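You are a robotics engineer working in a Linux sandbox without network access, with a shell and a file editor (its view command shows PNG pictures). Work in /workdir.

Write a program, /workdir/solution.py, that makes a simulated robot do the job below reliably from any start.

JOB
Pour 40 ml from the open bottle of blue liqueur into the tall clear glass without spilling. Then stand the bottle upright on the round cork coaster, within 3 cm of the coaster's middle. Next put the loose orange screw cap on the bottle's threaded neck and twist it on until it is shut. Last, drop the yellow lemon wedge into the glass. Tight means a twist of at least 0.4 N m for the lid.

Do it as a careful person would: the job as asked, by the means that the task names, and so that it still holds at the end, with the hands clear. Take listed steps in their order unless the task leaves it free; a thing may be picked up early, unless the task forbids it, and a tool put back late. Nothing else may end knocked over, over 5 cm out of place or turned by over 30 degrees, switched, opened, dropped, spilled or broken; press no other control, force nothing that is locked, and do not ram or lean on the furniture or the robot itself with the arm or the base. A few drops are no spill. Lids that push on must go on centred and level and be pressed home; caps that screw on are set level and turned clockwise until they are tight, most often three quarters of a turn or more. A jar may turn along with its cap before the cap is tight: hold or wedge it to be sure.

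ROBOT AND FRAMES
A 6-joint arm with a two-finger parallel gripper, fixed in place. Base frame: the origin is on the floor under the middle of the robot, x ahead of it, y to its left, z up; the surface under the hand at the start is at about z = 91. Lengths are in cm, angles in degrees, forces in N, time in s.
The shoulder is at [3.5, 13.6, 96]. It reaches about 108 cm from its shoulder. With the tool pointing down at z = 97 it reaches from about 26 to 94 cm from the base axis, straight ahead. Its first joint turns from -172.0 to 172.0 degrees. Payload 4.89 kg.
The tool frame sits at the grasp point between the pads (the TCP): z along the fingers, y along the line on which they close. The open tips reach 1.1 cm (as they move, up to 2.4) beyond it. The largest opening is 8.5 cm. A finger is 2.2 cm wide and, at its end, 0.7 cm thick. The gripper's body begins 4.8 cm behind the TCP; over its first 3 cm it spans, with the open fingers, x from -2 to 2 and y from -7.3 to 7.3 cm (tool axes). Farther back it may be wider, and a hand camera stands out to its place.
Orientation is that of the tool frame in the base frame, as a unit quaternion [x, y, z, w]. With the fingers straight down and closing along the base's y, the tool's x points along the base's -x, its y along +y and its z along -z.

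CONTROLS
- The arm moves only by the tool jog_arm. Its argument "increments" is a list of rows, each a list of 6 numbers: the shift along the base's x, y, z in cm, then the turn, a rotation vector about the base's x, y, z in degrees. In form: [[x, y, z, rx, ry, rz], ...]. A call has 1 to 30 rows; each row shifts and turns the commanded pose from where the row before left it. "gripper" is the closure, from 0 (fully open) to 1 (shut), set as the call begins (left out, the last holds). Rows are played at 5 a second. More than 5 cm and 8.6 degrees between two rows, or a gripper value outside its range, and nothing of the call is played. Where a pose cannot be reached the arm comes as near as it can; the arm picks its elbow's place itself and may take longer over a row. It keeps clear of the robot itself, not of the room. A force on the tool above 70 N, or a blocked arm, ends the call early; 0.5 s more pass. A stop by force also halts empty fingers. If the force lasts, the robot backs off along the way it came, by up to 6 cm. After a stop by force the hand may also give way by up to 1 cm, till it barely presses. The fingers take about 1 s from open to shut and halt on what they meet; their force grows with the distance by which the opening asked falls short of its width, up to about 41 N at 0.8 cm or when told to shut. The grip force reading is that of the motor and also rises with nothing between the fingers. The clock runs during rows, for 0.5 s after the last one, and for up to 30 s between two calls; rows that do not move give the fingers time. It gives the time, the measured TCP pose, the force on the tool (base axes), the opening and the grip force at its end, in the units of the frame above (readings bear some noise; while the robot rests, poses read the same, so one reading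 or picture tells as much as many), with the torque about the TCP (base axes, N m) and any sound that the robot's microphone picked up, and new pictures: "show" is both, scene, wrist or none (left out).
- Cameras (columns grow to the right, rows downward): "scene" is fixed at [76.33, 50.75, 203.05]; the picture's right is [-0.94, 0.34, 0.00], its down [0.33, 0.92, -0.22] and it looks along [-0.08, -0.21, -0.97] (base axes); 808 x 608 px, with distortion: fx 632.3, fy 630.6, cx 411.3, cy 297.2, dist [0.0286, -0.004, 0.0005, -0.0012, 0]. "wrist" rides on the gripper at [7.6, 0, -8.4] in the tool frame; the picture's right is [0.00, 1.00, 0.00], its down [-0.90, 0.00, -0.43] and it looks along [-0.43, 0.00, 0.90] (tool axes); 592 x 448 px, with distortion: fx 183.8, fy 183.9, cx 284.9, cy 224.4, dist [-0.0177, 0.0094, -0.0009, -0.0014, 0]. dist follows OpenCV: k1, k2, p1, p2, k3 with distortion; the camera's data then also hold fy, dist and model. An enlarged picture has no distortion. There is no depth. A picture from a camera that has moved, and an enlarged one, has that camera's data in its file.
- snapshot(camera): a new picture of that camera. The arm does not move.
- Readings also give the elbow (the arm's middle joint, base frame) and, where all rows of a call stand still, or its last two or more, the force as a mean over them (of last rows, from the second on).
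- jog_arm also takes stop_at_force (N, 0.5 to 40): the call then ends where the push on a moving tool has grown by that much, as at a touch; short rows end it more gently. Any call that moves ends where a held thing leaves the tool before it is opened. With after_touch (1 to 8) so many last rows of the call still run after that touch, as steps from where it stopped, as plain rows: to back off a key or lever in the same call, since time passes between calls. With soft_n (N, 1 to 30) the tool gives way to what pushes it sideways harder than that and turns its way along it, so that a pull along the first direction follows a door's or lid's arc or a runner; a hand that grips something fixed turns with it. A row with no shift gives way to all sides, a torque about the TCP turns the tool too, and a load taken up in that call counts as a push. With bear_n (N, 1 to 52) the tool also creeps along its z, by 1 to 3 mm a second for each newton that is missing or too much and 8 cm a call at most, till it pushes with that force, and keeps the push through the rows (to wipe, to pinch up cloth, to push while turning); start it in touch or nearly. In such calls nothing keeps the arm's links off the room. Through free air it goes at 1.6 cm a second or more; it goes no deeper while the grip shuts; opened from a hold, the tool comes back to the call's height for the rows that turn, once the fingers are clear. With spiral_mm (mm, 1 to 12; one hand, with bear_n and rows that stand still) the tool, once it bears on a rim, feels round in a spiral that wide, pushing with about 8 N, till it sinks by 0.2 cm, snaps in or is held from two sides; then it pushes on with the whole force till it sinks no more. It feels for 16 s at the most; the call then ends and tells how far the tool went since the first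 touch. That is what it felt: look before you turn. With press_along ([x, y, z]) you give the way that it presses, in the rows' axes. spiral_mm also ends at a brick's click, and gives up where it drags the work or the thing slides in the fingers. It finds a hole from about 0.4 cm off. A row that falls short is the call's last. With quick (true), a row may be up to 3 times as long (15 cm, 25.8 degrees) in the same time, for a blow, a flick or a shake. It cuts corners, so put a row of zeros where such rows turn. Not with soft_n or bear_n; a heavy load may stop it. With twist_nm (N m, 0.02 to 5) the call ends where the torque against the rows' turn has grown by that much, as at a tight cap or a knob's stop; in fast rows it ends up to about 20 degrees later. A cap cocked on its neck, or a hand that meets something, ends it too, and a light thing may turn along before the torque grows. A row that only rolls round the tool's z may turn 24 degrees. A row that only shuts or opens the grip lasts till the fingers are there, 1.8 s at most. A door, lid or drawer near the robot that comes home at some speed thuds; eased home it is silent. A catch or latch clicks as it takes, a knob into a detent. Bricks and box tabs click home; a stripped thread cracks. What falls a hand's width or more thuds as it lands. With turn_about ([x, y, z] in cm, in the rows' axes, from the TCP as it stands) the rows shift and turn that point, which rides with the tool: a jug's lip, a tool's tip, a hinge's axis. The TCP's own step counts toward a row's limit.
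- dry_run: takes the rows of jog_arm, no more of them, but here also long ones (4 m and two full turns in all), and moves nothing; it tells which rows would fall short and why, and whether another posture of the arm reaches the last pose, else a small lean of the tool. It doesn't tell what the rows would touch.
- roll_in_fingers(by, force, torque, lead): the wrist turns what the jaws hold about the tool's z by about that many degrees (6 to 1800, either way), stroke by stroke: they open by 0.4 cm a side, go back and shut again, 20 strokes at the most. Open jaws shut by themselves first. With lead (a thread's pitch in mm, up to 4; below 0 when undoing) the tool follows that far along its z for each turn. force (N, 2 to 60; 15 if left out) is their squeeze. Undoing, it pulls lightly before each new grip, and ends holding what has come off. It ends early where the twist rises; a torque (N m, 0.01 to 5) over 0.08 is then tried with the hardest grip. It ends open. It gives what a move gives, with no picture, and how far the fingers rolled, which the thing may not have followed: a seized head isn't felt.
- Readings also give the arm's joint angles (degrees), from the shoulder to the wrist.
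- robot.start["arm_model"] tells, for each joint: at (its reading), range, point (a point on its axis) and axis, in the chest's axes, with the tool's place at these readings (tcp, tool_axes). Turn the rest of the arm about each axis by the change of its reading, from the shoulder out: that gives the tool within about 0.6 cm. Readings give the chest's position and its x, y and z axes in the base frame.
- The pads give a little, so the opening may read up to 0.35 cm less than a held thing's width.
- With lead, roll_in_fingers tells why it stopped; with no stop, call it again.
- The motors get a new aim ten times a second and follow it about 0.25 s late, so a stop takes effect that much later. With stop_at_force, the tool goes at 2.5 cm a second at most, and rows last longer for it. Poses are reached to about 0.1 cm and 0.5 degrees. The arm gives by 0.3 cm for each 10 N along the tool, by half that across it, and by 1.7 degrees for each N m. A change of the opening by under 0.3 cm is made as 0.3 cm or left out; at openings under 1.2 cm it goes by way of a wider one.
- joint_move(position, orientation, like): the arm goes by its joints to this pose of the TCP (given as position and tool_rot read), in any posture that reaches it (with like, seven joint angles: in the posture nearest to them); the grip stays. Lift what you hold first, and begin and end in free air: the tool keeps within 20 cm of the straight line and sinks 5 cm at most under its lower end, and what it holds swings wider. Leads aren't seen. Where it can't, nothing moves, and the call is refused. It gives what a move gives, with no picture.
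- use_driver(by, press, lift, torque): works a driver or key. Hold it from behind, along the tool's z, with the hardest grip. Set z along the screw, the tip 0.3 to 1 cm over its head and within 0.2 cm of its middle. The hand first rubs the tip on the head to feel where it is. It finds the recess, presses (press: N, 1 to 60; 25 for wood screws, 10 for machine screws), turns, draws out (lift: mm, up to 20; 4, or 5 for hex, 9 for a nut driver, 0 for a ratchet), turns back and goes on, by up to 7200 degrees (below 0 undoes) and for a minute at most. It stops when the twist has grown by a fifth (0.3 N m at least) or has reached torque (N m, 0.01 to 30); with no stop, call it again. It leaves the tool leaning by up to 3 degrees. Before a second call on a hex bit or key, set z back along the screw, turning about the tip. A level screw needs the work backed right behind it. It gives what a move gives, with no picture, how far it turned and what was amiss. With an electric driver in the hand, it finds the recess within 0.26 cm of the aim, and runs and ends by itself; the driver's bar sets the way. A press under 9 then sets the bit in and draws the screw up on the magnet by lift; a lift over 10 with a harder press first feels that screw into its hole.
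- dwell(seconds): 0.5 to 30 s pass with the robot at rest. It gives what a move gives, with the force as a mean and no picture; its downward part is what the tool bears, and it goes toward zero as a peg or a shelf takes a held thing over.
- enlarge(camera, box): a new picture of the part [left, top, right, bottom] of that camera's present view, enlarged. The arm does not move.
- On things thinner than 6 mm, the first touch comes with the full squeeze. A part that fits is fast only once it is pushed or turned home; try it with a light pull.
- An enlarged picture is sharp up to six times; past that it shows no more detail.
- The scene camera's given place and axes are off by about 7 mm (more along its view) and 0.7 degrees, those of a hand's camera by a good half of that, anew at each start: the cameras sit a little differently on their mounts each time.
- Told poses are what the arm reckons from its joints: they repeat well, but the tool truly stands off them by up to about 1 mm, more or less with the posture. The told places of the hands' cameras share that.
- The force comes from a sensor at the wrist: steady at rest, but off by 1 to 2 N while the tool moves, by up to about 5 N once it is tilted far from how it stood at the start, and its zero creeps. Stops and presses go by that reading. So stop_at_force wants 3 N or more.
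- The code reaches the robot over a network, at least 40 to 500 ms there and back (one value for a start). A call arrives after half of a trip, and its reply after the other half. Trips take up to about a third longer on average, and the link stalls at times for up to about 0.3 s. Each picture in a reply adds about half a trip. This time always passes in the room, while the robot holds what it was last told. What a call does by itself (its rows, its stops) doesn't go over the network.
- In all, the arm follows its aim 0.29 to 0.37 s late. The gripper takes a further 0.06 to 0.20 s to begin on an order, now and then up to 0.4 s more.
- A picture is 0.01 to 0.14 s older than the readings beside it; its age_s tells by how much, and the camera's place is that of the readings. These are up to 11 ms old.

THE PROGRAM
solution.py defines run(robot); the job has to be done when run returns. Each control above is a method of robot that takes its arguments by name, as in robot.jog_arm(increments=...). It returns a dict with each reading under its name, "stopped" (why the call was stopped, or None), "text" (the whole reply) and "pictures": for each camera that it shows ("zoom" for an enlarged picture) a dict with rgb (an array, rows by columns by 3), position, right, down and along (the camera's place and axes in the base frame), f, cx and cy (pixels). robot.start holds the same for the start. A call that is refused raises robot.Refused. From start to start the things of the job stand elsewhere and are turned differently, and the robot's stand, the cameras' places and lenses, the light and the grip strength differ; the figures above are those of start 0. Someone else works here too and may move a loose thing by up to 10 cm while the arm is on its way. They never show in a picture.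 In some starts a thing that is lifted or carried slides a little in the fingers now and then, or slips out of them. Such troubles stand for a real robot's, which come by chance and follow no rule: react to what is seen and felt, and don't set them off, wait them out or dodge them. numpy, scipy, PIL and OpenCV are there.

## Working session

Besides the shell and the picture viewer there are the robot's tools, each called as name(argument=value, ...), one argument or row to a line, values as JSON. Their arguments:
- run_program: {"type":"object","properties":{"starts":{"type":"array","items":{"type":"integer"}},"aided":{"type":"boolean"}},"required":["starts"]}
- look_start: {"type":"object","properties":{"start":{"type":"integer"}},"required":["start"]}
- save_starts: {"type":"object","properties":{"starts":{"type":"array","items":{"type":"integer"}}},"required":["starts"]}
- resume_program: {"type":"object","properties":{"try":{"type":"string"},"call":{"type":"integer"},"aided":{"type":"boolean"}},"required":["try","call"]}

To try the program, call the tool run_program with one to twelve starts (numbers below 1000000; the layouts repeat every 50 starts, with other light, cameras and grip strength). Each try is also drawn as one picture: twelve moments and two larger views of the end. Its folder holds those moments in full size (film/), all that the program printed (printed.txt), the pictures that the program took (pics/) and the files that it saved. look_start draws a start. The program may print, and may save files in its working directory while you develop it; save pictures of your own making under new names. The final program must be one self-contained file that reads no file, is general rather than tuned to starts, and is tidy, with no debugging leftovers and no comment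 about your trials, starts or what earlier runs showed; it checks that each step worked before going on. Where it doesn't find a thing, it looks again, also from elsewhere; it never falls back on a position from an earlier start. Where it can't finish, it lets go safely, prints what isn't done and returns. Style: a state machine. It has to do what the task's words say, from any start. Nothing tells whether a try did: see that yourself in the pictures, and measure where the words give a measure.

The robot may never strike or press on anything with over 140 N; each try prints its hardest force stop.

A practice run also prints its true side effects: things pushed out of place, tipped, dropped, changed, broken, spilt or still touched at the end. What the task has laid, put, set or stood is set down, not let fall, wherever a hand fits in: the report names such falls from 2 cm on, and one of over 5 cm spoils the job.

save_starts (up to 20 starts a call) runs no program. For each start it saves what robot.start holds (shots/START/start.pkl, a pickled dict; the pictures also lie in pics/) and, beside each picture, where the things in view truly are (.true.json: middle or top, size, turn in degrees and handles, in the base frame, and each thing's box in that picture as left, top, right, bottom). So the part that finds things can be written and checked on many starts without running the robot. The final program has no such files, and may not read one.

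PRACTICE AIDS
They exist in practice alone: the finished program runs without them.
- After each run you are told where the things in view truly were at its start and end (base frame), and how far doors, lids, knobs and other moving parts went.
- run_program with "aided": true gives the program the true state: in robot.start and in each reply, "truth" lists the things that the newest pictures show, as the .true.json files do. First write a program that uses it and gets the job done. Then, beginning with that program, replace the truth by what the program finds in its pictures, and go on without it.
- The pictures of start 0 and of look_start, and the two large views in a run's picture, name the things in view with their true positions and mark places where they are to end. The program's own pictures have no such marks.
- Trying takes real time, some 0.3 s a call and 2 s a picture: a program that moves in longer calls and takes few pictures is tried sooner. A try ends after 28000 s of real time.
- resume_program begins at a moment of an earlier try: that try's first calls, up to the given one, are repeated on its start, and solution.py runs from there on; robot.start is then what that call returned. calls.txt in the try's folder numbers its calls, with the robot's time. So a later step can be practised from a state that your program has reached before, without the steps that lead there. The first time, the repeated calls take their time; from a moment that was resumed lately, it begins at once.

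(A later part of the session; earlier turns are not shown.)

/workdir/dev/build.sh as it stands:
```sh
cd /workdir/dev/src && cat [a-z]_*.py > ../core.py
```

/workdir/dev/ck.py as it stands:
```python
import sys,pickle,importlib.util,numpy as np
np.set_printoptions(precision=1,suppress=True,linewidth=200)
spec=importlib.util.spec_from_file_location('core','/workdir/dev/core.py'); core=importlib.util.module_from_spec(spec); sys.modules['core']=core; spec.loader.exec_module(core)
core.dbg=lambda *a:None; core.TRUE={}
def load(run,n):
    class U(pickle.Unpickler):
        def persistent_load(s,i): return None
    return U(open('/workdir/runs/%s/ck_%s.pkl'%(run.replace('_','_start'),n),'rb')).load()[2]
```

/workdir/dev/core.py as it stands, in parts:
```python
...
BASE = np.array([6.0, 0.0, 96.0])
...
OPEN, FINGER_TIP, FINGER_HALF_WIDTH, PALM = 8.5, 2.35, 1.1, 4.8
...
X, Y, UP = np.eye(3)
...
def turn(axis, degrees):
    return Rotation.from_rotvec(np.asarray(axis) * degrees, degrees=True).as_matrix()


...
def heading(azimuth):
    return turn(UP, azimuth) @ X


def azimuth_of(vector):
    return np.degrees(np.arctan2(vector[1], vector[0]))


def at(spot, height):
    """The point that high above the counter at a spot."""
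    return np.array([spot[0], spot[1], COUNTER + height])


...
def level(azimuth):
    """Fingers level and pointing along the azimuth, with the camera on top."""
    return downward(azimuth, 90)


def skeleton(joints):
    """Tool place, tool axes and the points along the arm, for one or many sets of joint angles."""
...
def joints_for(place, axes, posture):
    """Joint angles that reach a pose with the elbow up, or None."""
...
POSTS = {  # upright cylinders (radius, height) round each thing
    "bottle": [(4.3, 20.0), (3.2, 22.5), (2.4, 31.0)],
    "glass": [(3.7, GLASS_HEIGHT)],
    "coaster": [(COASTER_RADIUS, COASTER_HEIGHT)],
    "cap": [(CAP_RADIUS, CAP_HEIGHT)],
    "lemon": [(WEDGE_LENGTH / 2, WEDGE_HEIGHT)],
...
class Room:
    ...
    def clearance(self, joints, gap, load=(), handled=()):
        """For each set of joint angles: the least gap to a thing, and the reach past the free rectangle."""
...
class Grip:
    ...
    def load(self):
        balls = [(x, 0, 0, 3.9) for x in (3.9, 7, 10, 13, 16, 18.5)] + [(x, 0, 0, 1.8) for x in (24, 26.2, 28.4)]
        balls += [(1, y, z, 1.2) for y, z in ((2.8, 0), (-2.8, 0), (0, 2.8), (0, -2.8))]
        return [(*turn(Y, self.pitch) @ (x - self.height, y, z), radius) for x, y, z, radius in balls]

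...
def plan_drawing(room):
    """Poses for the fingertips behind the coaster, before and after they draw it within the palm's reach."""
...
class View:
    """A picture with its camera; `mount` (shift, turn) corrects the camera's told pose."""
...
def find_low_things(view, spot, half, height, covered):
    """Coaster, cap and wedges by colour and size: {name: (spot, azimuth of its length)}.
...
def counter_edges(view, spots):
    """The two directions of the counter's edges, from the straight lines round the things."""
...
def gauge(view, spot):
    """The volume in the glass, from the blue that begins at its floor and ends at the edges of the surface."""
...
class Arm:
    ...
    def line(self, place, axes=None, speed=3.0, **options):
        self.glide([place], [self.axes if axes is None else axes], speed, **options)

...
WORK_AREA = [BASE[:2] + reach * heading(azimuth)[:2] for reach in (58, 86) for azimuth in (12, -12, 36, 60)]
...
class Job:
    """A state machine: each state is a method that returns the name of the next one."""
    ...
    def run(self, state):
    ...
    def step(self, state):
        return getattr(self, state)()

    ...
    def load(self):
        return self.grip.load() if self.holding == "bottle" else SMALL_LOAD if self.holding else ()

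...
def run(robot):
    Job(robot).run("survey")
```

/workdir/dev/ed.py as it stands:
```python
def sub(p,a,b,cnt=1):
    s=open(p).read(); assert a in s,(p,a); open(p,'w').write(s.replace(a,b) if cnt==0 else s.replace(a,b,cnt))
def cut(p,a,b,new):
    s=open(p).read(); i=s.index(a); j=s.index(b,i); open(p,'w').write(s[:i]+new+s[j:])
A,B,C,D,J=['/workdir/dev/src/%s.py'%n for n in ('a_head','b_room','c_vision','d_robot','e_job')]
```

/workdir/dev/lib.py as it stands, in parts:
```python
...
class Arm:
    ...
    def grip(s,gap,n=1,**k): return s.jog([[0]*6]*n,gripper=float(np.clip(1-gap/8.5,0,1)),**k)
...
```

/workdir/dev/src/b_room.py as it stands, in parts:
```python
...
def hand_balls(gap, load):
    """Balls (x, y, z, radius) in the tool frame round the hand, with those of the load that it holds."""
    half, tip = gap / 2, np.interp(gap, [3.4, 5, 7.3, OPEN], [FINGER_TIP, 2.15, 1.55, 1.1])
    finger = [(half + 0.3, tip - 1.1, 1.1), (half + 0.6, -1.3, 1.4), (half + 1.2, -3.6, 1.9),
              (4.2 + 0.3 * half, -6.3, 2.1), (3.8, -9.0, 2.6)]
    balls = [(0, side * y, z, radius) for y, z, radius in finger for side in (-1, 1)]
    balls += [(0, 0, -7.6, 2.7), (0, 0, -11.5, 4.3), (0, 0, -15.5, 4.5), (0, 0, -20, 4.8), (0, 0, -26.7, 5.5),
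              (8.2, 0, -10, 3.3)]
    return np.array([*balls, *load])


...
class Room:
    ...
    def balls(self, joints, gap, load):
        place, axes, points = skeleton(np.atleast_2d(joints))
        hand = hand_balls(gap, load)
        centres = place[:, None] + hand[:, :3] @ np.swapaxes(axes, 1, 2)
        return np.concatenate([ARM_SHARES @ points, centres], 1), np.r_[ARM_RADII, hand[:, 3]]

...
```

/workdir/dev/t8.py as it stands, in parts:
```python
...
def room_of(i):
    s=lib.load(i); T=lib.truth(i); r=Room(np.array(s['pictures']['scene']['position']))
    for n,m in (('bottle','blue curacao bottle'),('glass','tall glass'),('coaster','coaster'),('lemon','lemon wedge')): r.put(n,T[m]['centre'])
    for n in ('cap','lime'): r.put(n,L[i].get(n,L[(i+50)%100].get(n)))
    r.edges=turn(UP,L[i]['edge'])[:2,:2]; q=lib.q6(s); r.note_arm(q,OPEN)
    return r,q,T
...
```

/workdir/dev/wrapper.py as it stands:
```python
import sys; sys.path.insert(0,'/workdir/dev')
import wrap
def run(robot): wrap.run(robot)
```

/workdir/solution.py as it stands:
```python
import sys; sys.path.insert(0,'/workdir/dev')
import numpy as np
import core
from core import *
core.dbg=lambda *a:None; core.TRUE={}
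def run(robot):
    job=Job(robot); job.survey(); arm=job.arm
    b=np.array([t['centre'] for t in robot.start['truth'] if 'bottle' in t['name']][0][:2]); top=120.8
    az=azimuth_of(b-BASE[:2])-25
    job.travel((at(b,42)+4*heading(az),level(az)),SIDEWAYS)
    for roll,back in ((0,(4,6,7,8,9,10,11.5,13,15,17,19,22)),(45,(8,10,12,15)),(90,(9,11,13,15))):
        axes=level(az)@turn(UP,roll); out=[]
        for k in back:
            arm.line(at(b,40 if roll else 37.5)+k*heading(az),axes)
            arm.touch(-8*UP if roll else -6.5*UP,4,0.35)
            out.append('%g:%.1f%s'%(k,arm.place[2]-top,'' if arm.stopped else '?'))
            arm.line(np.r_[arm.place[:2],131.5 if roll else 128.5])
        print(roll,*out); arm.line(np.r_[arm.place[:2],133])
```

```bash
cd /workdir; python - <<'E'
s=open('solution.py').read(); i=s.index("    for roll,back")
s=s[:i]+'''    sign=-1 if arm.joints[5]>0 else 1
    print(arm.joints)
    arm.line(at(b,46)+4*heading(az))
    for roll,back in ((70,(10,)),(135,(7,9,11,13,15)),(160,(7,9,11,13)),(180,(4,5.5,7,9,11,13,15,17))):
        axes=level(az)@turn(UP,sign*roll); out=[]
        for k in back:
            arm.line(at(b,43)+k*heading(az),axes)
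            arm.touch(-10.5*UP,4,0.4)
            out.append('%g:%.1f%s'%(k,arm.place[2]-top,'' if arm.stopped else '?'))
            arm.line(np.r_[arm.place[:2],134])
        print(roll,arm.joints[5],*out)
'''
open('solution.py','w').write(s)
E
cd dev; sed -n 1,25p t8.py; cat > sim.py <<'E'
"""kinematic dry run of the whole state machine: python sim.py first last [shake]"""
import sys,json,glob,time,io,contextlib
from ck import *
from core import *
from multiprocessing import Pool
SH={'blue curacao bottle':'bottle','tall glass':'glass','coaster':'coaster','lemon wedge':'lemon','lid':'cap','lime wedge':'lime'}
class Refused(Exception): pass
class Dummy:
    def __getattr__(s,n): return s
    def __call__(s,*a,**k): return s
def one(arg):
    L,seed=arg; rng=np.random.default_rng(1000*L+seed)
    start=pickle.load(open('/workdir/shots/%d/start.pkl'%L,'rb')); start.pop('truth',None)
    class R: pass
    R.start=start; R.Refused=Refused
    job=Job(R); arm=job.arm; log=[]; W=dict(CACHE[L]['spots']); lw=[CACHE[L]['lw']]; job.room.edges=CACHE[L]['edges']; st={'gap':9,'past':0,'n':0,'t':0,'flips':0}
    if seed:
        while True:
            k=rng.choice(['bottle','glass','coaster','lemon','cap']); p=W[k]+rng.uniform(4,10)*heading(rng.uniform(0,360))[:2]
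            if all(norm(p-v)>POSTS[k][0][0]+POSTS[n][0][0]+1 for n,v in W.items() if n!=k) and norm(p-BASE[:2])<100: break
        W[k]=p; log.append('moved %s %s'%(k,p))
    def jog(rows,gripper=None,turn_about=None,**o):
        arm.stopped=False; st['n']+=1; arm.time+=0.2*len(rows)+0.8
        if gripper is not None:
            arm.gap=OPEN*(1-gripper)
            if arm.gap<1.4: arm.gap={'take_bottle':7.3,'take_cap':3.4,'take_lemon':1.8}[st['state']]
        if 'bear_n' in o and turn_about is not None and not st.get('sunk'): arm.place=arm.place-1.6*UP; st['sunk']=1
        for r in np.array(rows,float):
            T=turn(r[3:],1); place=arm.place+r[:3]
            if turn_about is not None: place=place+turn_about-T@turn_about; turn_about=T@turn_about
            axes=T@arm.axes; q=joints_for(place,axes,np.sign(arm.joints[4]))
            if q is None or abs(q-arm.joints).max()>45:
                if st['state']!='calibrate' or q is None: log.append('SHORT %s %s'%(st['state'],arm.joints.round())); return
            arm.place,arm.axes,arm.joints=place,axes,q
            skip={'take_bottle':['bottle'],'stand_bottle':['bottle','coaster'],'take_cap':['cap'],'set_cap':['bottle'],'tighten_cap':['bottle'],'take_lemon':['lemon'],'shift_lemon':['lemon'],'draw_coaster':['coaster']}.get(st['state'],[])
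            if st['state'] in('dose','line_up','aim','drop_lemon'): skip=['glass']
            g,past=job.room.clearance(q,arm.gap,job.load() if job.holding=='bottle' and arm.place[2]>job.grip.height+93 else (),skip)
            if place[2]>96 and g[0]<st['gap']: st['gap'],st['where']=g[0],st['state']
            st['past']=max(st['past'],past[0])
        if st['state']=='tighten_cap' and len(rows)==13: arm.torque=np.array([0,0,.6])
    def touch(shift,force,speed=0):
        jog([[*(shift*{5.5:3.4/5.5,3.5:0.3,1.3:0.45}.get(round(norm(shift),1),0.8)),0,0,0]]); return True
    def drive(q): arm.joints=q; arm.place,arm.axes,_=skeleton(q); st['flips']+=1
    arm.jog,arm.touch,arm.drive=jog,touch,drive
    def rest(s): arm.time+=s; arm.force=np.array([0,0,-10.5 if job.holding else 60 if st['state']=='tighten_cap' else 0])
    arm.rest=rest; arm.unload=lambda:None
    for cam in(job.scene,job.hand): cam.snapshot=cam.close_up=Dummy()
    def find(view,name,spot,half):
        if name=='lemon': job.lengthwise=lw[0]
        return W[name].copy() if name in W and abs(W[name]-spot).max()<half+2 else None
    job.find=find; job.cap_edges=lambda v,s:np.array([s,s]); job.find_capped=lambda:W['bottle']
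    core.find_neck=lambda v,s,b:np.array(s[:2]); core.fit_round=lambda v,s,*a:(s,None); core.find_collar=lambda *a:np.zeros(3)
    core.fit_hand_mount=lambda s,spot:(np.zeros(6),spot,0); core.fit_scene_mount=lambda *a:np.zeros(6); core.counter_edges=lambda *a:CACHE[L]['edges']
    core.gauge=lambda *a:job.poured+20; core.holds_wedge=lambda *a:True
    if hasattr(job,'gauge'): job.gauge=Dummy(); job.gauge.read=core.gauge
    note=job.note
    def noted(name,spot):
        if st['state'] in('stand_bottle','shift_lemon','give_up'):
            if name=='lemon': lw[0]=azimuth_of(arm.axes[:,1])+90
            W[name]=np.array(spot[:2])
        note(name,spot)
    job.note=noted; step=job.step; seq=[]
    def stepped(s):
        st['state']=s; seq.append(s); t=time.process_time()
        if s=='draw_coaster':
            P=plan_drawing(job.room); d=P[1][0]-P[0][0]; g=(P[1][0]+5.7*d/norm(d))[:2]; log.append('draw %.1f'%norm(g-W['coaster'])); W['coaster']=g
        if s=='aim' and 'grip' not in st: st['grip']=(job.grip.height,job.grip.pitch)
        try: return step(s)
        except Trouble as e: log.append('TROUBLE %s %s'%(s,e)); raise
        finally: st['t']=max(st['t'],time.process_time()-t)
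    job.step=stepped
    with contextlib.redirect_stdout(io.StringIO()): job.run('survey')
    ok=len(job.done)==5; odd=not ok or any(l.startswith(('TR','SH')) for l in log) or st['gap']<0.3 or st['past']>8
    return ok,odd,'%d/%d %s grip%s gap %.1f %s past %.0f cpu %.0f %s%s'%(L,seed,'ok' if ok else 'FAIL',st.get('grip'),st['gap'],st.get('where'),st['past'],st['t'],'shift ' if 'shift_lemon' in seq else '','; '.join(list(dict.fromkeys(log))[:4]))
def layout(L):
    T={}
    for f in glob.glob('/workdir/shots/%d/pics/*.true.json'%L)+glob.glob('/workdir/shots/%d/pics/*.true.json'%(L+50)):
        d=json.load(open(f)); T.update({SH[t['name']]:t for t in (d['things'] if isinstance(d,dict) else d) if t['name'] in SH})
    start=pickle.load(open('/workdir/shots/%d/start.pkl'%L,'rb')); v=View(start['pictures']['scene'],np.zeros(6)); spots={k:np.array(t['centre'][:2]) for k,t in T.items()}
    low=find_low_things(v,np.mean(WORK_AREA,0),60,1.0,[(spots['bottle'],4,31)])
    for k in('cap','lime'):
        if k not in spots and k in low: spots[k]=low[k][0]
    spots.setdefault('cap',{17:np.array([45.,5]),27:np.array([45.,5])}.get(L))
    return dict(spots=spots,lw=T['lemon']['yaw'],edges=counter_edges(v,WORK_AREA))
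try: CACHE=pickle.load(open('/workdir/dev/layouts.pkl','rb'))
except FileNotFoundError: CACHE=[layout(L) for L in range(50)]; pickle.dump(CACHE,open('/workdir/dev/layouts.pkl','wb'))
if __name__=='__main__':
    jobs=[(L,s) for L in eval(sys.argv[1]) for s in eval(sys.argv[2])]
    with Pool() as p: res=p.map(one,jobs,1)
    for ok,odd,t in res:
        if odd or len(sys.argv)>3: print(t[:230])
    print(sum(r[0] for r in res),'of',len(res))
E
nproc
```

```text
import sys,time,pickle; sys.path.insert(0,'/workdir/dev')
import lib; from core import *
np.set_printoptions(precision=1,suppress=True,linewidth=200)
L=pickle.load(open('/workdir/dev/low.pkl','rb'))
def room_of(i):
    s=lib.load(i); T=lib.truth(i); r=Room(np.array(s['pictures']['scene']['position']))
    for n,m in (('bottle','blue curacao bottle'),('glass','tall glass'),('coaster','coaster'),('lemon','lemon wedge')): r.put(n,T[m]['centre'])
    for n in ('cap','lime'): r.put(n,L[i].get(n,L[(i+50)%100].get(n)))
    r.edges=turn(UP,L[i]['edge'])[:2,:2]; q=lib.q6(s); r.note_arm(q,OPEN)
    return r,q,T
PATHS=[]
if __name__=='__main__':
  for i in map(int,sys.argv[1:]) if sys.argv[1:] else range(50):
    r,q,T=room_of(i); out=[i]; t0=time.time()
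    def rt(pose,posture,gap,load=(),up=False):
        global q
        g=joints_for(*pose,posture); path=r.route(q,g,gap,load,up); J=between(path,2.5); c,p=r.clearance(J,gap,load); q=g; PATHS.append((i,len(out),path))
        A=skeleton(J)[1]; tl=np.degrees(np.arccos(np.clip(A[:,2]@A[0,2],-1,1))).max()*up
        return '%.0f/%.0f'%(c.min(),p.max())+('t%.0f'%tl if tl>3 else '')
    try:
        places,az=plan_calibration(r); out+=['cal %.0f'%(places[1][2]-91),rt((places[0],downward(az)),1,OPEN)]; q=joints_for(places[0],downward(az-180),1)
        g=r.aside(q,OPEN,(),at(r.spots['coaster'],0),8); out+=['h%.0f'%r.hidden(g,OPEN,(),at(r.spots['coaster'],0),8)]; q=g
        if norm(r.spots['coaster']-BASE[:2])>PALM_REACH: P=plan_drawing(r); d=P[1][0]-P[0][0]; r.put('coaster',P[1][0]+5.7*d/norm(d))
        grip,az=plan_bottle_grip(r,0); P=grip.approach(r.spots['bottle'],az,0)
        out+=['|B %g %g %.0f'%(grip.height,grip.pitch,az-azimuth_of(r.spots['bottle']-BASE[:2])),rt(P[0],0,OPEN)]
2
```

run_program(
  starts=[123],
  aided=true,
)

```text
start 123: the program crashed; ended at 135 s after 45 calls; force stops 0; side effects: none; picture: runs/053_start123/film.png
truly, at the start (base frame, cm): blue curacao bottle middle [46.0, 45.3, 105.9], turned 92.0 degrees; tall glass middle [71.0, 38.2, 98.5], turned -163.0 degrees; coaster middle [48.9, 19.2, 91.3], turned 127.0 degrees; lemon wedge middle [96.3, 8.2, 91.9], turned -18.0 degrees
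truly, at the end (base frame, cm): blue curacao bottle middle [46.0, 45.3, 105.9], turned 92.0 degrees; tall glass middle [71.0, 38.2, 98.5], turned -163.0 degrees; coaster middle [48.9, 19.2, 91.3], turned 127.0 degrees; lemon wedge middle [96.3, 8.2, 91.9], turned -18.0 degrees
[ 4.190e+01  2.500e+00  8.100e+01 -6.300e+00 -1.085e+02  1.000e-01]
70 -70.0 10:6.7
135 -134.7 7:3.6 9:3.0 11:3.7 13:3.7 15:3.8
160 -160.0 7:2.7? 9:2.9 11:3.6 13:3.7
Traceback (most recent call last):
  File "solution.py", line 17, in run
    arm.line(at(b,43)+k*heading(az),axes)
    ~~~~~~~~^^^^^^^^^^^^^^^^^^^^^^^^^^^^^
  File "/workdir/dev/core.py", line 891, in line
    self.glide([place], [self.axes if axes is None else axes], speed, **options)
    ~~~~~~~~~~^^^^^^^^^^^^^^^^^^^^^^^^^^^^^^^^^^^^^^^^^^^^^^^^^^^^^^^^^^^^^^^^^^
  File "/workdir/dev/core.py", line 888, in glide
    raise Trouble("the arm was held up")
core.Trouble: the arm was held up
```

```bash
cd /workdir; cp dev/wrapper.py solution.py; cd dev; python - <<'E'
from ed import *
sub(B,'''    balls += [(0, 0, -7.6, 2.7), (0, 0, -11.5, 4.3), (0, 0, -15.5, 4.5), (0, 0, -20, 4.8), (0, 0, -26.7, 5.5),
              (8.2, 0, -10, 3.3)]
''','''    balls += [(0, 0, -7.6, 2.7), (0, 0, -10.5, 4.1), (0, 0, -14.5, 4.3), (0, 0, -19, 4.7), (0, 0, -24.2, 5.8),
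              (-3.9, 0, -9.4, 2.0), (-3.9, 0, -12, 2.0), (8.0, 0, -9.7, 3.1)]
''')
s=open('sim.py').read(); i=s.index('def layout(L)'); k=s.index('try: CACHE')
s=s[:i]+'''def layout(L):
    import t8; r,q,T=t8.room_of(L); return dict(spots=r.spots,lw=T['lemon wedge']['yaw'],edges=r.edges)
'''+s[k:]; open('sim.py','w').write(s)
E
sh build.sh; export OMP_NUM_THREADS=1; time python sim.py "range(50)" "[0]" v
```

```text
0/0 ok grip(12.0, 0) gap 0.2 take_lemon past 0 cpu 1 
1/0 ok grip(12.0, 0) gap 0.2 take_lemon past 0 cpu 2 
2/0 ok grip(12.0, 0) gap 0.2 take_lemon past 0 cpu 2 
3/0 ok grip(12.0, 0) gap 0.2 take_lemon past 0 cpu 2 
4/0 ok grip(12.0, 0) gap -0.2 take_lemon past 0 cpu 2 
5/0 ok grip(12.0, 0) gap 0.2 take_lemon past 3 cpu 2 
6/0 ok grip(12.0, 0) gap 0.2 take_lemon past 0 cpu 2 
7/0 ok grip(12.0, 0) gap -0.2 take_lemon past 2 cpu 1 shift 
8/0 ok grip(12.0, 0) gap 0.2 take_lemon past 0 cpu 1 
9/0 ok grip(12.0, 0) gap -0.2 take_lemon past 0 cpu 1 
10/0 ok grip(12.0, 0) gap 0.2 take_lemon past 2 cpu 1 
11/0 ok grip(12.0, 0) gap 0.2 take_lemon past 0 cpu 2 
12/0 ok grip(12.0, 0) gap 0.2 take_lemon past 0 cpu 1 
13/0 ok grip(12.0, 0) gap 0.2 take_lemon past 0 cpu 2 
14/0 ok grip(12.0, 0) gap 0.2 take_lemon past 0 cpu 2 
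15/0 ok grip(12.0, 0) gap 0.2 take_lemon past 0 cpu 2 
16/0 ok grip(12.0, 0) gap 0.2 take_lemon past 3 cpu 1 
17/0 ok grip(12.0, 0) gap -0.2 take_lemon past 1 cpu 2 draw 3.6
18/0 ok grip(16.3, 12) gap 0.2 take_lemon past 2 cpu 2 
19/0 ok grip(12.0, 0) gap 0.2 take_lemon past 0 cpu 2 
20/0 ok grip(16.3, 12) gap -0.2 take_lemon past 0 cpu 1 
21/0 ok grip(12.0, 0) gap 0.2 take_lemon past 0 cpu 1 
22/0 ok grip(12.0, 0) gap -0.2 take_lemon past 0 cpu 1 shift draw 4.4
23/0 ok grip(12.0, 0) gap 0.2 take_lemon past 0 cpu 1 
24/0 ok grip(12.0, 0) gap 0.2 take_lemon past 0 cpu 1 
25/0 ok grip(12.0, 0) gap 0.2 take_lemon past 0 cpu 1 
26/0 ok grip(12.0, 0) gap 0.2 take_lemon past 0 cpu 2 
27/0 ok grip(12.0, 0) gap 0.2 take_lemon past 0 cpu 2 
28/0 ok grip(12.0, 0) gap -0.2 take_lemon past 2 cpu 1 draw 4.4
29/0 ok grip(12.0, 0) gap 0.2 take_lemon past 1 cpu 1 
30/0 ok grip(12.0, 0) gap 0.2 take_lemon past 0 cpu 1 
31/0 ok grip(12.0, 0) gap 0.2 take_lemon past 5 cpu 1 shift 
32/0 ok grip(12.0, 0) gap 0.2 take_lemon past 0 cpu 1 
33/0 ok grip(12.0, 0) gap 0.2 take_lemon past 5 cpu 2 
34/0 ok grip(12.0, 0) gap 0.2 take_lemon past 0 cpu 2 
35/0 ok grip(12.0, 0) gap 0.2 take_lemon past 0 cpu 2 
36/0 ok grip(12.0, 0) gap 0.2 take_lemon past 0 cpu 2 
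37/0 ok grip(12.0, 0) gap 0.2 take_lemon past 0 cpu 2 
38/0 ok grip(12.0, 0) gap 0.2 take_lemon past 3 cpu 2 
39/0 ok grip(12.0, 0) gap 0.2 take_lemon past 2 cpu 2 
40/0 ok grip(12.0, 0) gap 0.2 take_lemon past 2 cpu 2 
41/0 ok grip(12.0, 0) gap 0.2 take_lemon past 2 cpu 1 
42/0 ok grip(12.0, 0) gap 0.2 take_lemon past 0 cpu 2 
43/0 ok grip(12.0, 0) gap 0.2 take_lemon past 3 cpu 2 
44/0 ok grip(12.0, 0) gap 0.2 take_lemon past 0 cpu 2 
45/0 ok grip(12.0, 0) gap 0.2 take_lemon past 2 cpu 2 
46/0 ok grip(12.0, 0) gap 0.2 take_lemon past 1 cpu 2 
47/0 ok grip(12.0, 0) gap 0.2 take_lemon past 0 cpu 2 
48/0 ok grip(12.0, 0) gap -0.2 take_lemon past 0 cpu 2 draw 2.8
49/0 ok grip(12.0, 0) gap -0.3 take_lemon past 4 cpu 1 
50 of 50
real	2m37.324s
user	5m6.611s
sys	0m0.747s
```

```bash
cd /workdir/dev; python - <<'E'
from ed import *
sub('sim.py',"            if place[2]>96 and g[0]<st['gap']: st['gap'],st['where']=g[0],st['state']\n","""            c,rad=job.room.balls(q,arm.gap,job.load()); c=c[0]
            for n in('glass','bottle'):
                if n in job.room.spots and n not in skip:
                    for pr,ph in POSTS[n]:
                        b,a=norm(c[:,:2]-W[n],axis=1)-pr,c[:,2]-COUNTER-ph; g=(np.where((a>0)&(b>0),np.hypot(a,b),np.maximum(a,b))-rad).min()
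                        if g<st['gap']: st['gap'],st['where']=g,st['state']+':'+n
""")
sub('sim.py',"st['gap']<0.3","st['gap']<0.8")
sub('sim.py',"skip=['glass']\n","skip=['glass']\n            if st['state'] in('take_lemon','shift_lemon') and 'stood' in job.done: skip=['lemon']\n")
E
export OMP_NUM_THREADS=1; time python sim.py "range(50)" "[0,1,2]"
```

```text
0/0 ok grip(12.0, 0) gap 0.2 take_lemon:bottle past 0 cpu 1 
0/1 FAIL gripNone gap 2.4 calibrate:glass past 0 cpu 1 moved coaster [76.2 33.8]
0/2 ok grip(12.0, 0) gap 0.2 take_lemon:bottle past 0 cpu 1 moved cap [70.2  5.5]
1/0 ok grip(12.0, 0) gap 0.2 take_lemon:bottle past 0 cpu 2 
1/1 ok grip(12.0, 0) gap 0.2 take_lemon:bottle past 0 cpu 2 moved cap [62.5 15.3]
1/2 ok grip(12.0, 0) gap 0.2 take_lemon:bottle past 0 cpu 2 moved lemon [ 72.3 -23. ]
2/0 ok grip(12.0, 0) gap 0.2 take_lemon:bottle past 0 cpu 2 
2/1 ok grip(12.0, 0) gap 0.2 take_lemon:bottle past 0 cpu 2 moved bottle [59.9 58.4]
2/2 ok grip(12.0, 0) gap 0.2 take_lemon:bottle past 0 cpu 2 moved cap [40.5 -3.5]
3/0 ok grip(12.0, 0) gap 0.2 take_lemon:bottle past 0 cpu 2 
3/1 ok grip(12.0, 0) gap 0.2 take_lemon:bottle past 0 cpu 2 moved glass [76.5 19.5]
3/2 ok grip(12.0, 0) gap 0.2 take_lemon:bottle past 0 cpu 2 moved coaster [53.7 22.5]
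4/0 ok grip(12.0, 0) gap -0.2 take_lemon:bottle past 0 cpu 2 
4/1 ok grip(12.0, 0) gap -0.2 take_lemon:bottle past 0 cpu 2 moved cap [61.  21.7]
4/2 FAIL gripNone gap 9.0 None past 0 cpu 0 moved bottle [54.4 36.6]; TROUBLE calibrate no room to look at the coaster
5/0 ok grip(12.0, 0) gap 0.2 take_lemon:bottle past 3 cpu 2 
5/1 ok grip(12.0, 0) gap 0.2 take_lemon:bottle past 3 cpu 2 moved bottle [49.7 81.1]
5/2 ok grip(12.0, 0) gap 0.2 take_lemon:bottle past 3 cpu 2 moved lemon [67.5 45.1]
6/0 ok grip(12.0, 0) gap 0.2 take_lemon:bottle past 0 cpu 2 
6/1 ok grip(12.0, 0) gap 0.2 take_lemon:bottle past 0 cpu 2 moved cap [52.3 11.9]
6/2 ok grip(12.0, 0) gap 0.2 take_lemon:bottle past 0 cpu 2 moved coaster [52.6 42. ]
7/0 ok grip(12.0, 0) gap -0.2 take_lemon:bottle past 2 cpu 1 shift 
7/1 ok grip(12.0, 0) gap -0.2 take_lemon:bottle past 2 cpu 1 shift moved cap [63.7 26.3]
7/2 ok grip(12.0, 0) gap -0.2 take_lemon:bottle past 2 cpu 1 shift moved bottle [62.5 23.4]
8/0 ok grip(12.0, 0) gap 0.2 take_lemon:bottle past 0 cpu 1 
8/1 ok grip(12.0, 0) gap 0.2 take_lemon:bottle past 0 cpu 1 moved glass [91.1 20.4]
8/2 ok grip(12.0, 0) gap 0.2 take_lemon:bottle past 0 cpu 1 moved bottle [40.5 33.8]
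9/0 ok grip(12.0, 0) gap -0.2 take_lemon:bottle past 0 cpu 1 
9/1 ok grip(12.0, 0) gap -0.2 take_lemon:bottle past 0 cpu 1 shift moved lemon [88.2 21. ]
9/2 ok grip(12.0, 0) gap 0.2 take_lemon:bottle past 0 cpu 1 moved coaster [69.8 27.1]
10/0 ok grip(12.0, 0) gap 0.2 take_lemon:bottle past 2 cpu 1 
10/1 ok grip(12.0, 0) gap 0.2 take_lemon:bottle past 3 cpu 2 moved coaster [63.3 42.5]
10/2 ok grip(12.0, 0) gap 0.2 take_lemon:bottle past 2 cpu 1 moved cap [59.2 13.2]
11/0 ok grip(12.0, 0) gap 0.2 take_lemon:bottle past 0 cpu 2 
11/1 ok grip(12.0, 0) gap 0.2 take_lemon:bottle past 0 cpu 2 moved coaster [48.2 21.3]
11/2 ok grip(12.0, 0) gap 0.2 take_lemon:bottle past 0 cpu 2 moved lemon [62.4  4.3]
12/0 ok grip(12.0, 0) gap 0.2 take_lemon:bottle past 0 cpu 1 
12/1 FAIL grip(12.0, 0) gap 3.8 take_cap:bottle past 0 cpu 1 moved cap [60.5 12.7]; TROUBLE take_cap no clear way for the arm
12/2 ok grip(12.0, 0) gap 0.2 take_lemon:bottle past 0 cpu 2 moved cap [64.3  6.3]
13/0 ok grip(12.0, 0) gap 0.2 take_lemon:bottle past 0 cpu 2 
13/1 ok grip(12.0, 0) gap 0.2 take_lemon:bottle past 0 cpu 2 moved lemon [76.6 15.9]
13/2 ok grip(12.0, 0) gap 0.2 take_lemon:bottle past 0 cpu 2 moved lemon [87.2  9.7]
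14/0 ok grip(12.0, 0) gap 0.2 take_lemon:bottle past 0 cpu 2 
14/1 ok grip(12.0, 0) gap 0.0 take_lemon:bottle past 0 cpu 2 moved lemon [65.1 28.7]
14/2 ok grip(12.0, 0) gap 0.2 take_lemon:bottle past 0 cpu 2 moved coaster [58.5 28.7]
15/0 ok grip(12.0, 0) gap 0.2 take_lemon:bottle past 0 cpu 2 
15/1 ok grip(12.0, 0) gap 0.2 take_lemon:bottle past 7 cpu 2 moved coaster [56.9 13. ]
15/2 ok grip(12.0, 0) gap 0.2 take_lemon:bottle past 0 cpu 2 moved lemon [73. -0.]
16/0 ok grip(12.0, 0) gap 0.2 take_lemon:bottle past 3 cpu 1 
16/1 ok grip(12.0, 0) gap 0.2 take_lemon:bottle past 3 cpu 1 moved glass [77.5 19. ]
16/2 ok grip(12.0, 0) gap 0.2 take_lemon:bottle past 3 cpu 1 moved cap [57.3 14.2]
17/0 ok grip(12.0, 0) gap -0.2 take_lemon:bottle past 1 cpu 2 draw 3.6
17/1 ok grip(12.0, 0) gap -0.2 take_lemon:bottle past 1 cpu 2 moved bottle [59.1 66.8]; draw 2.0
17/2 ok grip(12.0, 0) gap -0.2 take_lemon:bottle past 0 cpu 2 moved glass [77.2 41.3]; draw 2.8; TROUBLE draw_coaster no clear way for the arm
18/0 ok grip(16.3, 12) gap 0.2 take_lemon:bottle past 2 cpu 2 
18/1 ok grip(16.3, 12) gap 0.2 take_lemon:bottle past 2 cpu 2 moved lemon [ 76.4 -16.5]
18/2 ok grip(12.0, 0) gap 0.1 stand_bottle:glass past 2 cpu 2 moved coaster [28.2 39.9]
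19/0 ok grip(12.0, 0) gap 0.2 take_lemon:bottle past 0 cpu 2 
19/1 ok grip(12.0, 0) gap 0.2 take_lemon:bottle past 0 cpu 2 moved glass [68.8 17.3]
19/2 ok grip(12.0, 0) gap 0.2 take_lemon:bottle past 0 cpu 2 moved cap [55.7 12.4]
20/0 ok grip(16.3, 12) gap -0.2 take_lemon:bottle past 0 cpu 2 
20/1 ok grip(16.3, 12) gap -0.7 take_lemon:bottle past 0 cpu 1 moved lemon [93.2 -7.6]
20/2 ok grip(16.3, 12) gap -0.2 take_lemon:bottle past 0 cpu 2 moved coaster [77.8 15.7]
21/0 ok grip(12.0, 0) gap 0.2 take_lemon:bottle past 0 cpu 1 
21/1 ok grip(12.0, 0) gap 0.2 take_lemon:bottle past 0 cpu 1 moved bottle [42.6 66.2]
21/2 ok grip(12.0, 0) gap 0.2 take_lemon:bottle past 0 cpu 2 moved glass [81.9 33.9]
22/0 ok grip(12.0, 0) gap -0.2 take_lemon:bottle past 0 cpu 1 shift draw 4.4
22/1 ok grip(12.0, 0) gap -0.2 take_lemon:bottle past 0 cpu 1 shift moved coaster [78.2 25.7]
22/2 FAIL gripNone gap 3.6 calibrate:bottle past 0 cpu 1 moved coaster [88.9 30.1]
23/0 ok grip(12.0, 0) gap 0.2 take_lemon:bottle past 0 cpu 1 
23/1 ok grip(12.0, 0) gap 0.2 take_lemon:bottle past 0 cpu 1 moved glass [66.6 41.8]
23/2 ok grip(12.0, 0) gap 0.2 take_lemon:bottle past 0 cpu 2 moved cap [63.1 19.2]; SHORT take_cap [-28.  16.  84. 264. -92. 146.]; TROUBLE take_cap the arm was held up
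24/0 ok grip(12.0, 0) gap 0.2 take_lemon:bottle past 0 cpu 1 
24/1 ok grip(12.0, 0) gap -0.2 take_lemon:bottle past 0 cpu 1 moved coaster [57.3 54.5]
24/2 ok grip(12.0, 0) gap 0.2 take_lemon:bottle past 0 cpu 1 moved glass [90.6 48.2]
25/0 ok grip(12.0, 0) gap 0.2 take_lemon:bottle past 0 cpu 2 
25/1 ok grip(12.0, 0) gap 0.2 take_lemon:bottle past 0 cpu 2 moved cap [69.8 15.5]
25/2 ok grip(12.0, 0) gap 0.2 take_lemon:bottle past 0 cpu 2 moved glass [94.8  9.7]
26/0 ok grip(12.0, 0) gap 0.2 take_lemon:bottle past 0 cpu 2 
26/1 ok grip(12.0, 0) gap 0.2 take_lemon:bottle past 0 cpu 2 moved cap [56.9  8.8]
26/2 FAIL grip(12.0, 0) gap 3.8 take_cap:bottle past 0 cpu 2 moved coaster [56.3 11.5]; TROUBLE take_cap no clear way for the arm
27/0 ok grip(12.0, 0) gap 0.2 take_lemon:bottle past 0 cpu 2 
27/1 ok grip(12.0, 0) gap 0.2 take_lemon:bottle past 0 cpu 2 moved cap [77.3  7.3]
27/2 ok grip(12.0, 0) gap 0.2 take_lemon:bottle past 0 cpu 2 moved bottle [69.1 29. ]
28/0 ok grip(12.0, 0) gap -0.2 take_lemon:bottle past 2 cpu 1 draw 4.4
28/1 ok grip(12.0, 0) gap -0.2 take_lemon:bottle past 2 cpu 1 moved cap [64.2 14.5]; draw 4.4
28/2 ok grip(12.0, 0) gap -0.2 take_lemon:bottle past 3 cpu 1 moved lemon [102.5  -0.7]; draw 4.4
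29/0 ok grip(12.0, 0) gap 0.2 take_lemon:bottle past 1 cpu 1 
29/1 ok grip(12.0, 0) gap 0.2 take_lemon:bottle past 1 cpu 1 moved lemon [94.1 13.5]
29/2 ok grip(12.0, 0) gap 0.2 take_lemon:bottle past 1 cpu 1 moved glass [98.  26.9]
30/0 ok grip(12.0, 0) gap 0.2 take_lemon:bottle past 0 cpu 1 
30/1 ok grip(12.0, 0) gap 0.2 take_lemon:bottle past 2 cpu 1 moved lemon [91.8 24.1]
30/2 ok grip(12.0, 0) gap 0.2 take_lemon:bottle past 0 cpu 2 moved cap [52.  22.5]
31/0 ok grip(12.0, 0) gap 0.2 take_lemon:bottle past 5 cpu 1 shift 
31/1 ok grip(12.0, 0) gap 0.2 take_lemon:bottle past 5 cpu 1 shift moved glass [99.  26.7]
31/2 ok grip(12.0, 0) gap 0.2 take_lemon:bottle past 5 cpu 2 moved coaster [52.  26.3]
32/0 ok grip(12.0, 0) gap 0.2 take_lemon:bottle past 0 cpu 1 
32/1 ok grip(12.0, 0) gap 0.2 take_lemon:bottle past 0 cpu 1 moved cap [61.5 26.5]
32/2 ok grip(12.0, 0) gap 0.2 take_lemon:bottle past 0 cpu 1 moved bottle [46.4 77.1]
33/0 ok grip(12.0, 0) gap 0.2 take_lemon:bottle past 5 cpu 2 
33/1 ok grip(12.0, 0) gap 0.2 take_lemon:bottle past 5 cpu 2 moved bottle [36.5 23. ]
33/2 FAIL grip(16.3, 22) gap -0.8 give_up:bottle past 5 cpu 2 moved coaster [69.1 21.9]; TROUBLE stand_bottle no clear way for the arm
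34/0 ok grip(12.0, 0) gap 0.2 take_lemon:bottle past 0 cpu 2 
34/1 ok grip(12.0, 0) gap 0.2 take_lemon:bottle past 0 cpu 2 moved bottle [58.9 54.8]
34/2 ok grip(12.0, 0) gap 0.2 take_lemon:bottle past 0 cpu 2 moved cap [59.7 11.2]
35/0 ok grip(12.0, 0) gap 0.2 take_lemon:bottle past 0 cpu 2 
35/1 ok grip(12.0, 0) gap 0.2 take_lemon:bottle past 0 cpu 2 moved bottle [78.8 18.1]
35/2 ok grip(12.0, 0) gap 0.2 take_lemon:bottle past 0 cpu 2 moved glass [86.6 36.3]
36/0 ok grip(12.0, 0) gap 0.2 take_lemon:bottle past 0 cpu 2 
36/1 ok grip(12.0, 0) gap 0.2 take_lemon:bottle past 3 cpu 2 moved lemon [89.8 19.7]
36/2 ok grip(12.0, 0) gap 0.1 take_lemon:bottle past 4 cpu 2 moved lemon [95.7 16.4]
37/0 ok grip(12.0, 0) gap 0.2 take_lemon:bottle past 0 cpu 2 
37/1 ok grip(12.0, 0) gap 0.2 take_lemon:bottle past 0 cpu 2 moved bottle [65.6 32.9]
37/2 ok grip(12.0, 0) gap 0.2 take_lemon:bottle past 0 cpu 2 moved cap [57.2  5.2]
38/0 ok grip(12.0, 0) gap 0.2 take_lemon:bottle past 3 cpu 2 
38/1 ok grip(12.0, 0) gap 0.2 take_lemon:bottle past 3 cpu 2 moved coaster [58.7 37.7]
38/2 ok grip(12.0, 0) gap 0.2 take_lemon:bottle past 3 cpu 2 moved bottle [56.9 56. ]
39/0 ok grip(12.0, 0) gap 0.2 take_lemon:bottle past 2 cpu 2 
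39/1 ok grip(12.0, 0) gap 0.2 take_lemon:bottle past 0 cpu 2 moved coaster [48.6 44.4]
39/2 ok grip(12.0, 0) gap 0.2 take_lemon:bottle past 2 cpu 2 moved bottle [40.1 66.9]
40/0 ok grip(12.0, 0) gap 0.2 take_lemon:bottle past 2 cpu 2 
40/1 ok grip(12.0, 0) gap 0.2 take_lemon:bottle past 2 cpu 2 moved lemon [76.1 16.2]
40/2 ok grip(12.0, 0) gap 0.2 take_lemon:bottle past 2 cpu 2 moved cap [67.6 25. ]
41/0 ok grip(12.0, 0) gap 0.2 take_lemon:bottle past 2 cpu 2 
41/1 ok grip(12.0, 0) gap 0.2 take_lemon:bottle past 4 cpu 2 shift moved lemon [86.5 12.8]
41/2 ok grip(12.0, 0) gap 0.2 take_lemon:bottle past 2 cpu 1 moved bottle [71.  29.5]
42/0 ok grip(12.0, 0) gap 0.2 take_lemon:bottle past 0 cpu 2 
42/1 ok grip(12.0, 0) gap 0.2 take_lemon:bottle past 1 cpu 2 moved bottle [75.1 48.5]
42/2 ok grip(12.0, 0) gap 0.2 take_lemon:bottle past 0 cpu 2 moved lemon [98.2 -5.6]
43/0 ok grip(12.0, 0) gap 0.2 take_lemon:bottle past 3 cpu 2 
43/1 ok grip(12.0, 0) gap 0.2 take_lemon:bottle past 3 cpu 2 moved bottle [68.  69.4]
43/2 ok grip(12.0, 0) gap 0.2 take_lemon:bottle past 3 cpu 2 moved lemon [78.2 -9.7]
44/0 ok grip(12.0, 0) gap 0.2 take_lemon:bottle past 0 cpu 2 
44/1 ok grip(12.0, 0) gap 0.2 take_lemon:bottle past 0 cpu 2 moved cap [64.8 18. ]
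44/2 ok grip(12.0, 0) gap 0.2 take_lemon:bottle past 0 cpu 2 moved glass [82.7 37.8]
45/0 ok grip(12.0, 0) gap 0.2 take_lemon:bottle past 2 cpu 2 
45/1 ok grip(12.0, 0) gap 0.2 take_lemon:bottle past 0 cpu 2 moved coaster [38.3 27.4]
45/2 FAIL grip(12.0, 0) gap 0.2 take_lemon:bottle past 1 cpu 2 moved coaster [34.2 26.9]; TROUBLE drop_lemon no clear way for the arm
46/0 ok grip(12.0, 0) gap 0.2 take_lemon:bottle past 1 cpu 2 
46/1 ok grip(12.0, 0) gap 0.2 take_lemon:bottle past 1 cpu 2 moved bottle [36.6 46.5]
46/2 ok grip(12.0, 0) gap 0.2 take_lemon:bottle past 1 cpu 2 moved lemon [69.3  2. ]
47/0 ok grip(12.0, 0) gap 0.2 take_lemon:bottle past 0 cpu 2 
47/1 ok grip(12.0, 0) gap 0.2 take_lemon:bottle past 0 cpu 2 moved lemon [75.6 -1.4]
47/2 ok grip(12.0, 0) gap 0.2 take_lemon:bottle past 0 cpu 2 moved bottle [56.6 60.9]
48/0 ok grip(12.0, 0) gap -0.2 take_lemon:bottle past 0 cpu 2 draw 2.8
48/1 ok grip(12.0, 0) gap -0.2 take_lemon:bottle past 0 cpu 2 moved bottle [46.6 62.8]; draw 2.8
48/2 ok grip(12.0, 0) gap -0.2 take_lemon:bottle past 0 cpu 2 moved cap [55.8 11.2]; draw 2.8
49/0 ok grip(12.0, 0) gap -0.3 take_lemon:bottle past 4 cpu 2 
49/1 ok grip(12.0, 0) gap 0.2 take_lemon:bottle past 5 cpu 2 moved coaster [57.8 46.8]
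49/2 ok grip(12.0, 0) gap -0.3 take_lemon:bottle past 4 cpu 2 moved bottle [33.1 55.4]
143 of 150
real	8m33.839s
user	16m50.404s
sys	0m2.497s
```

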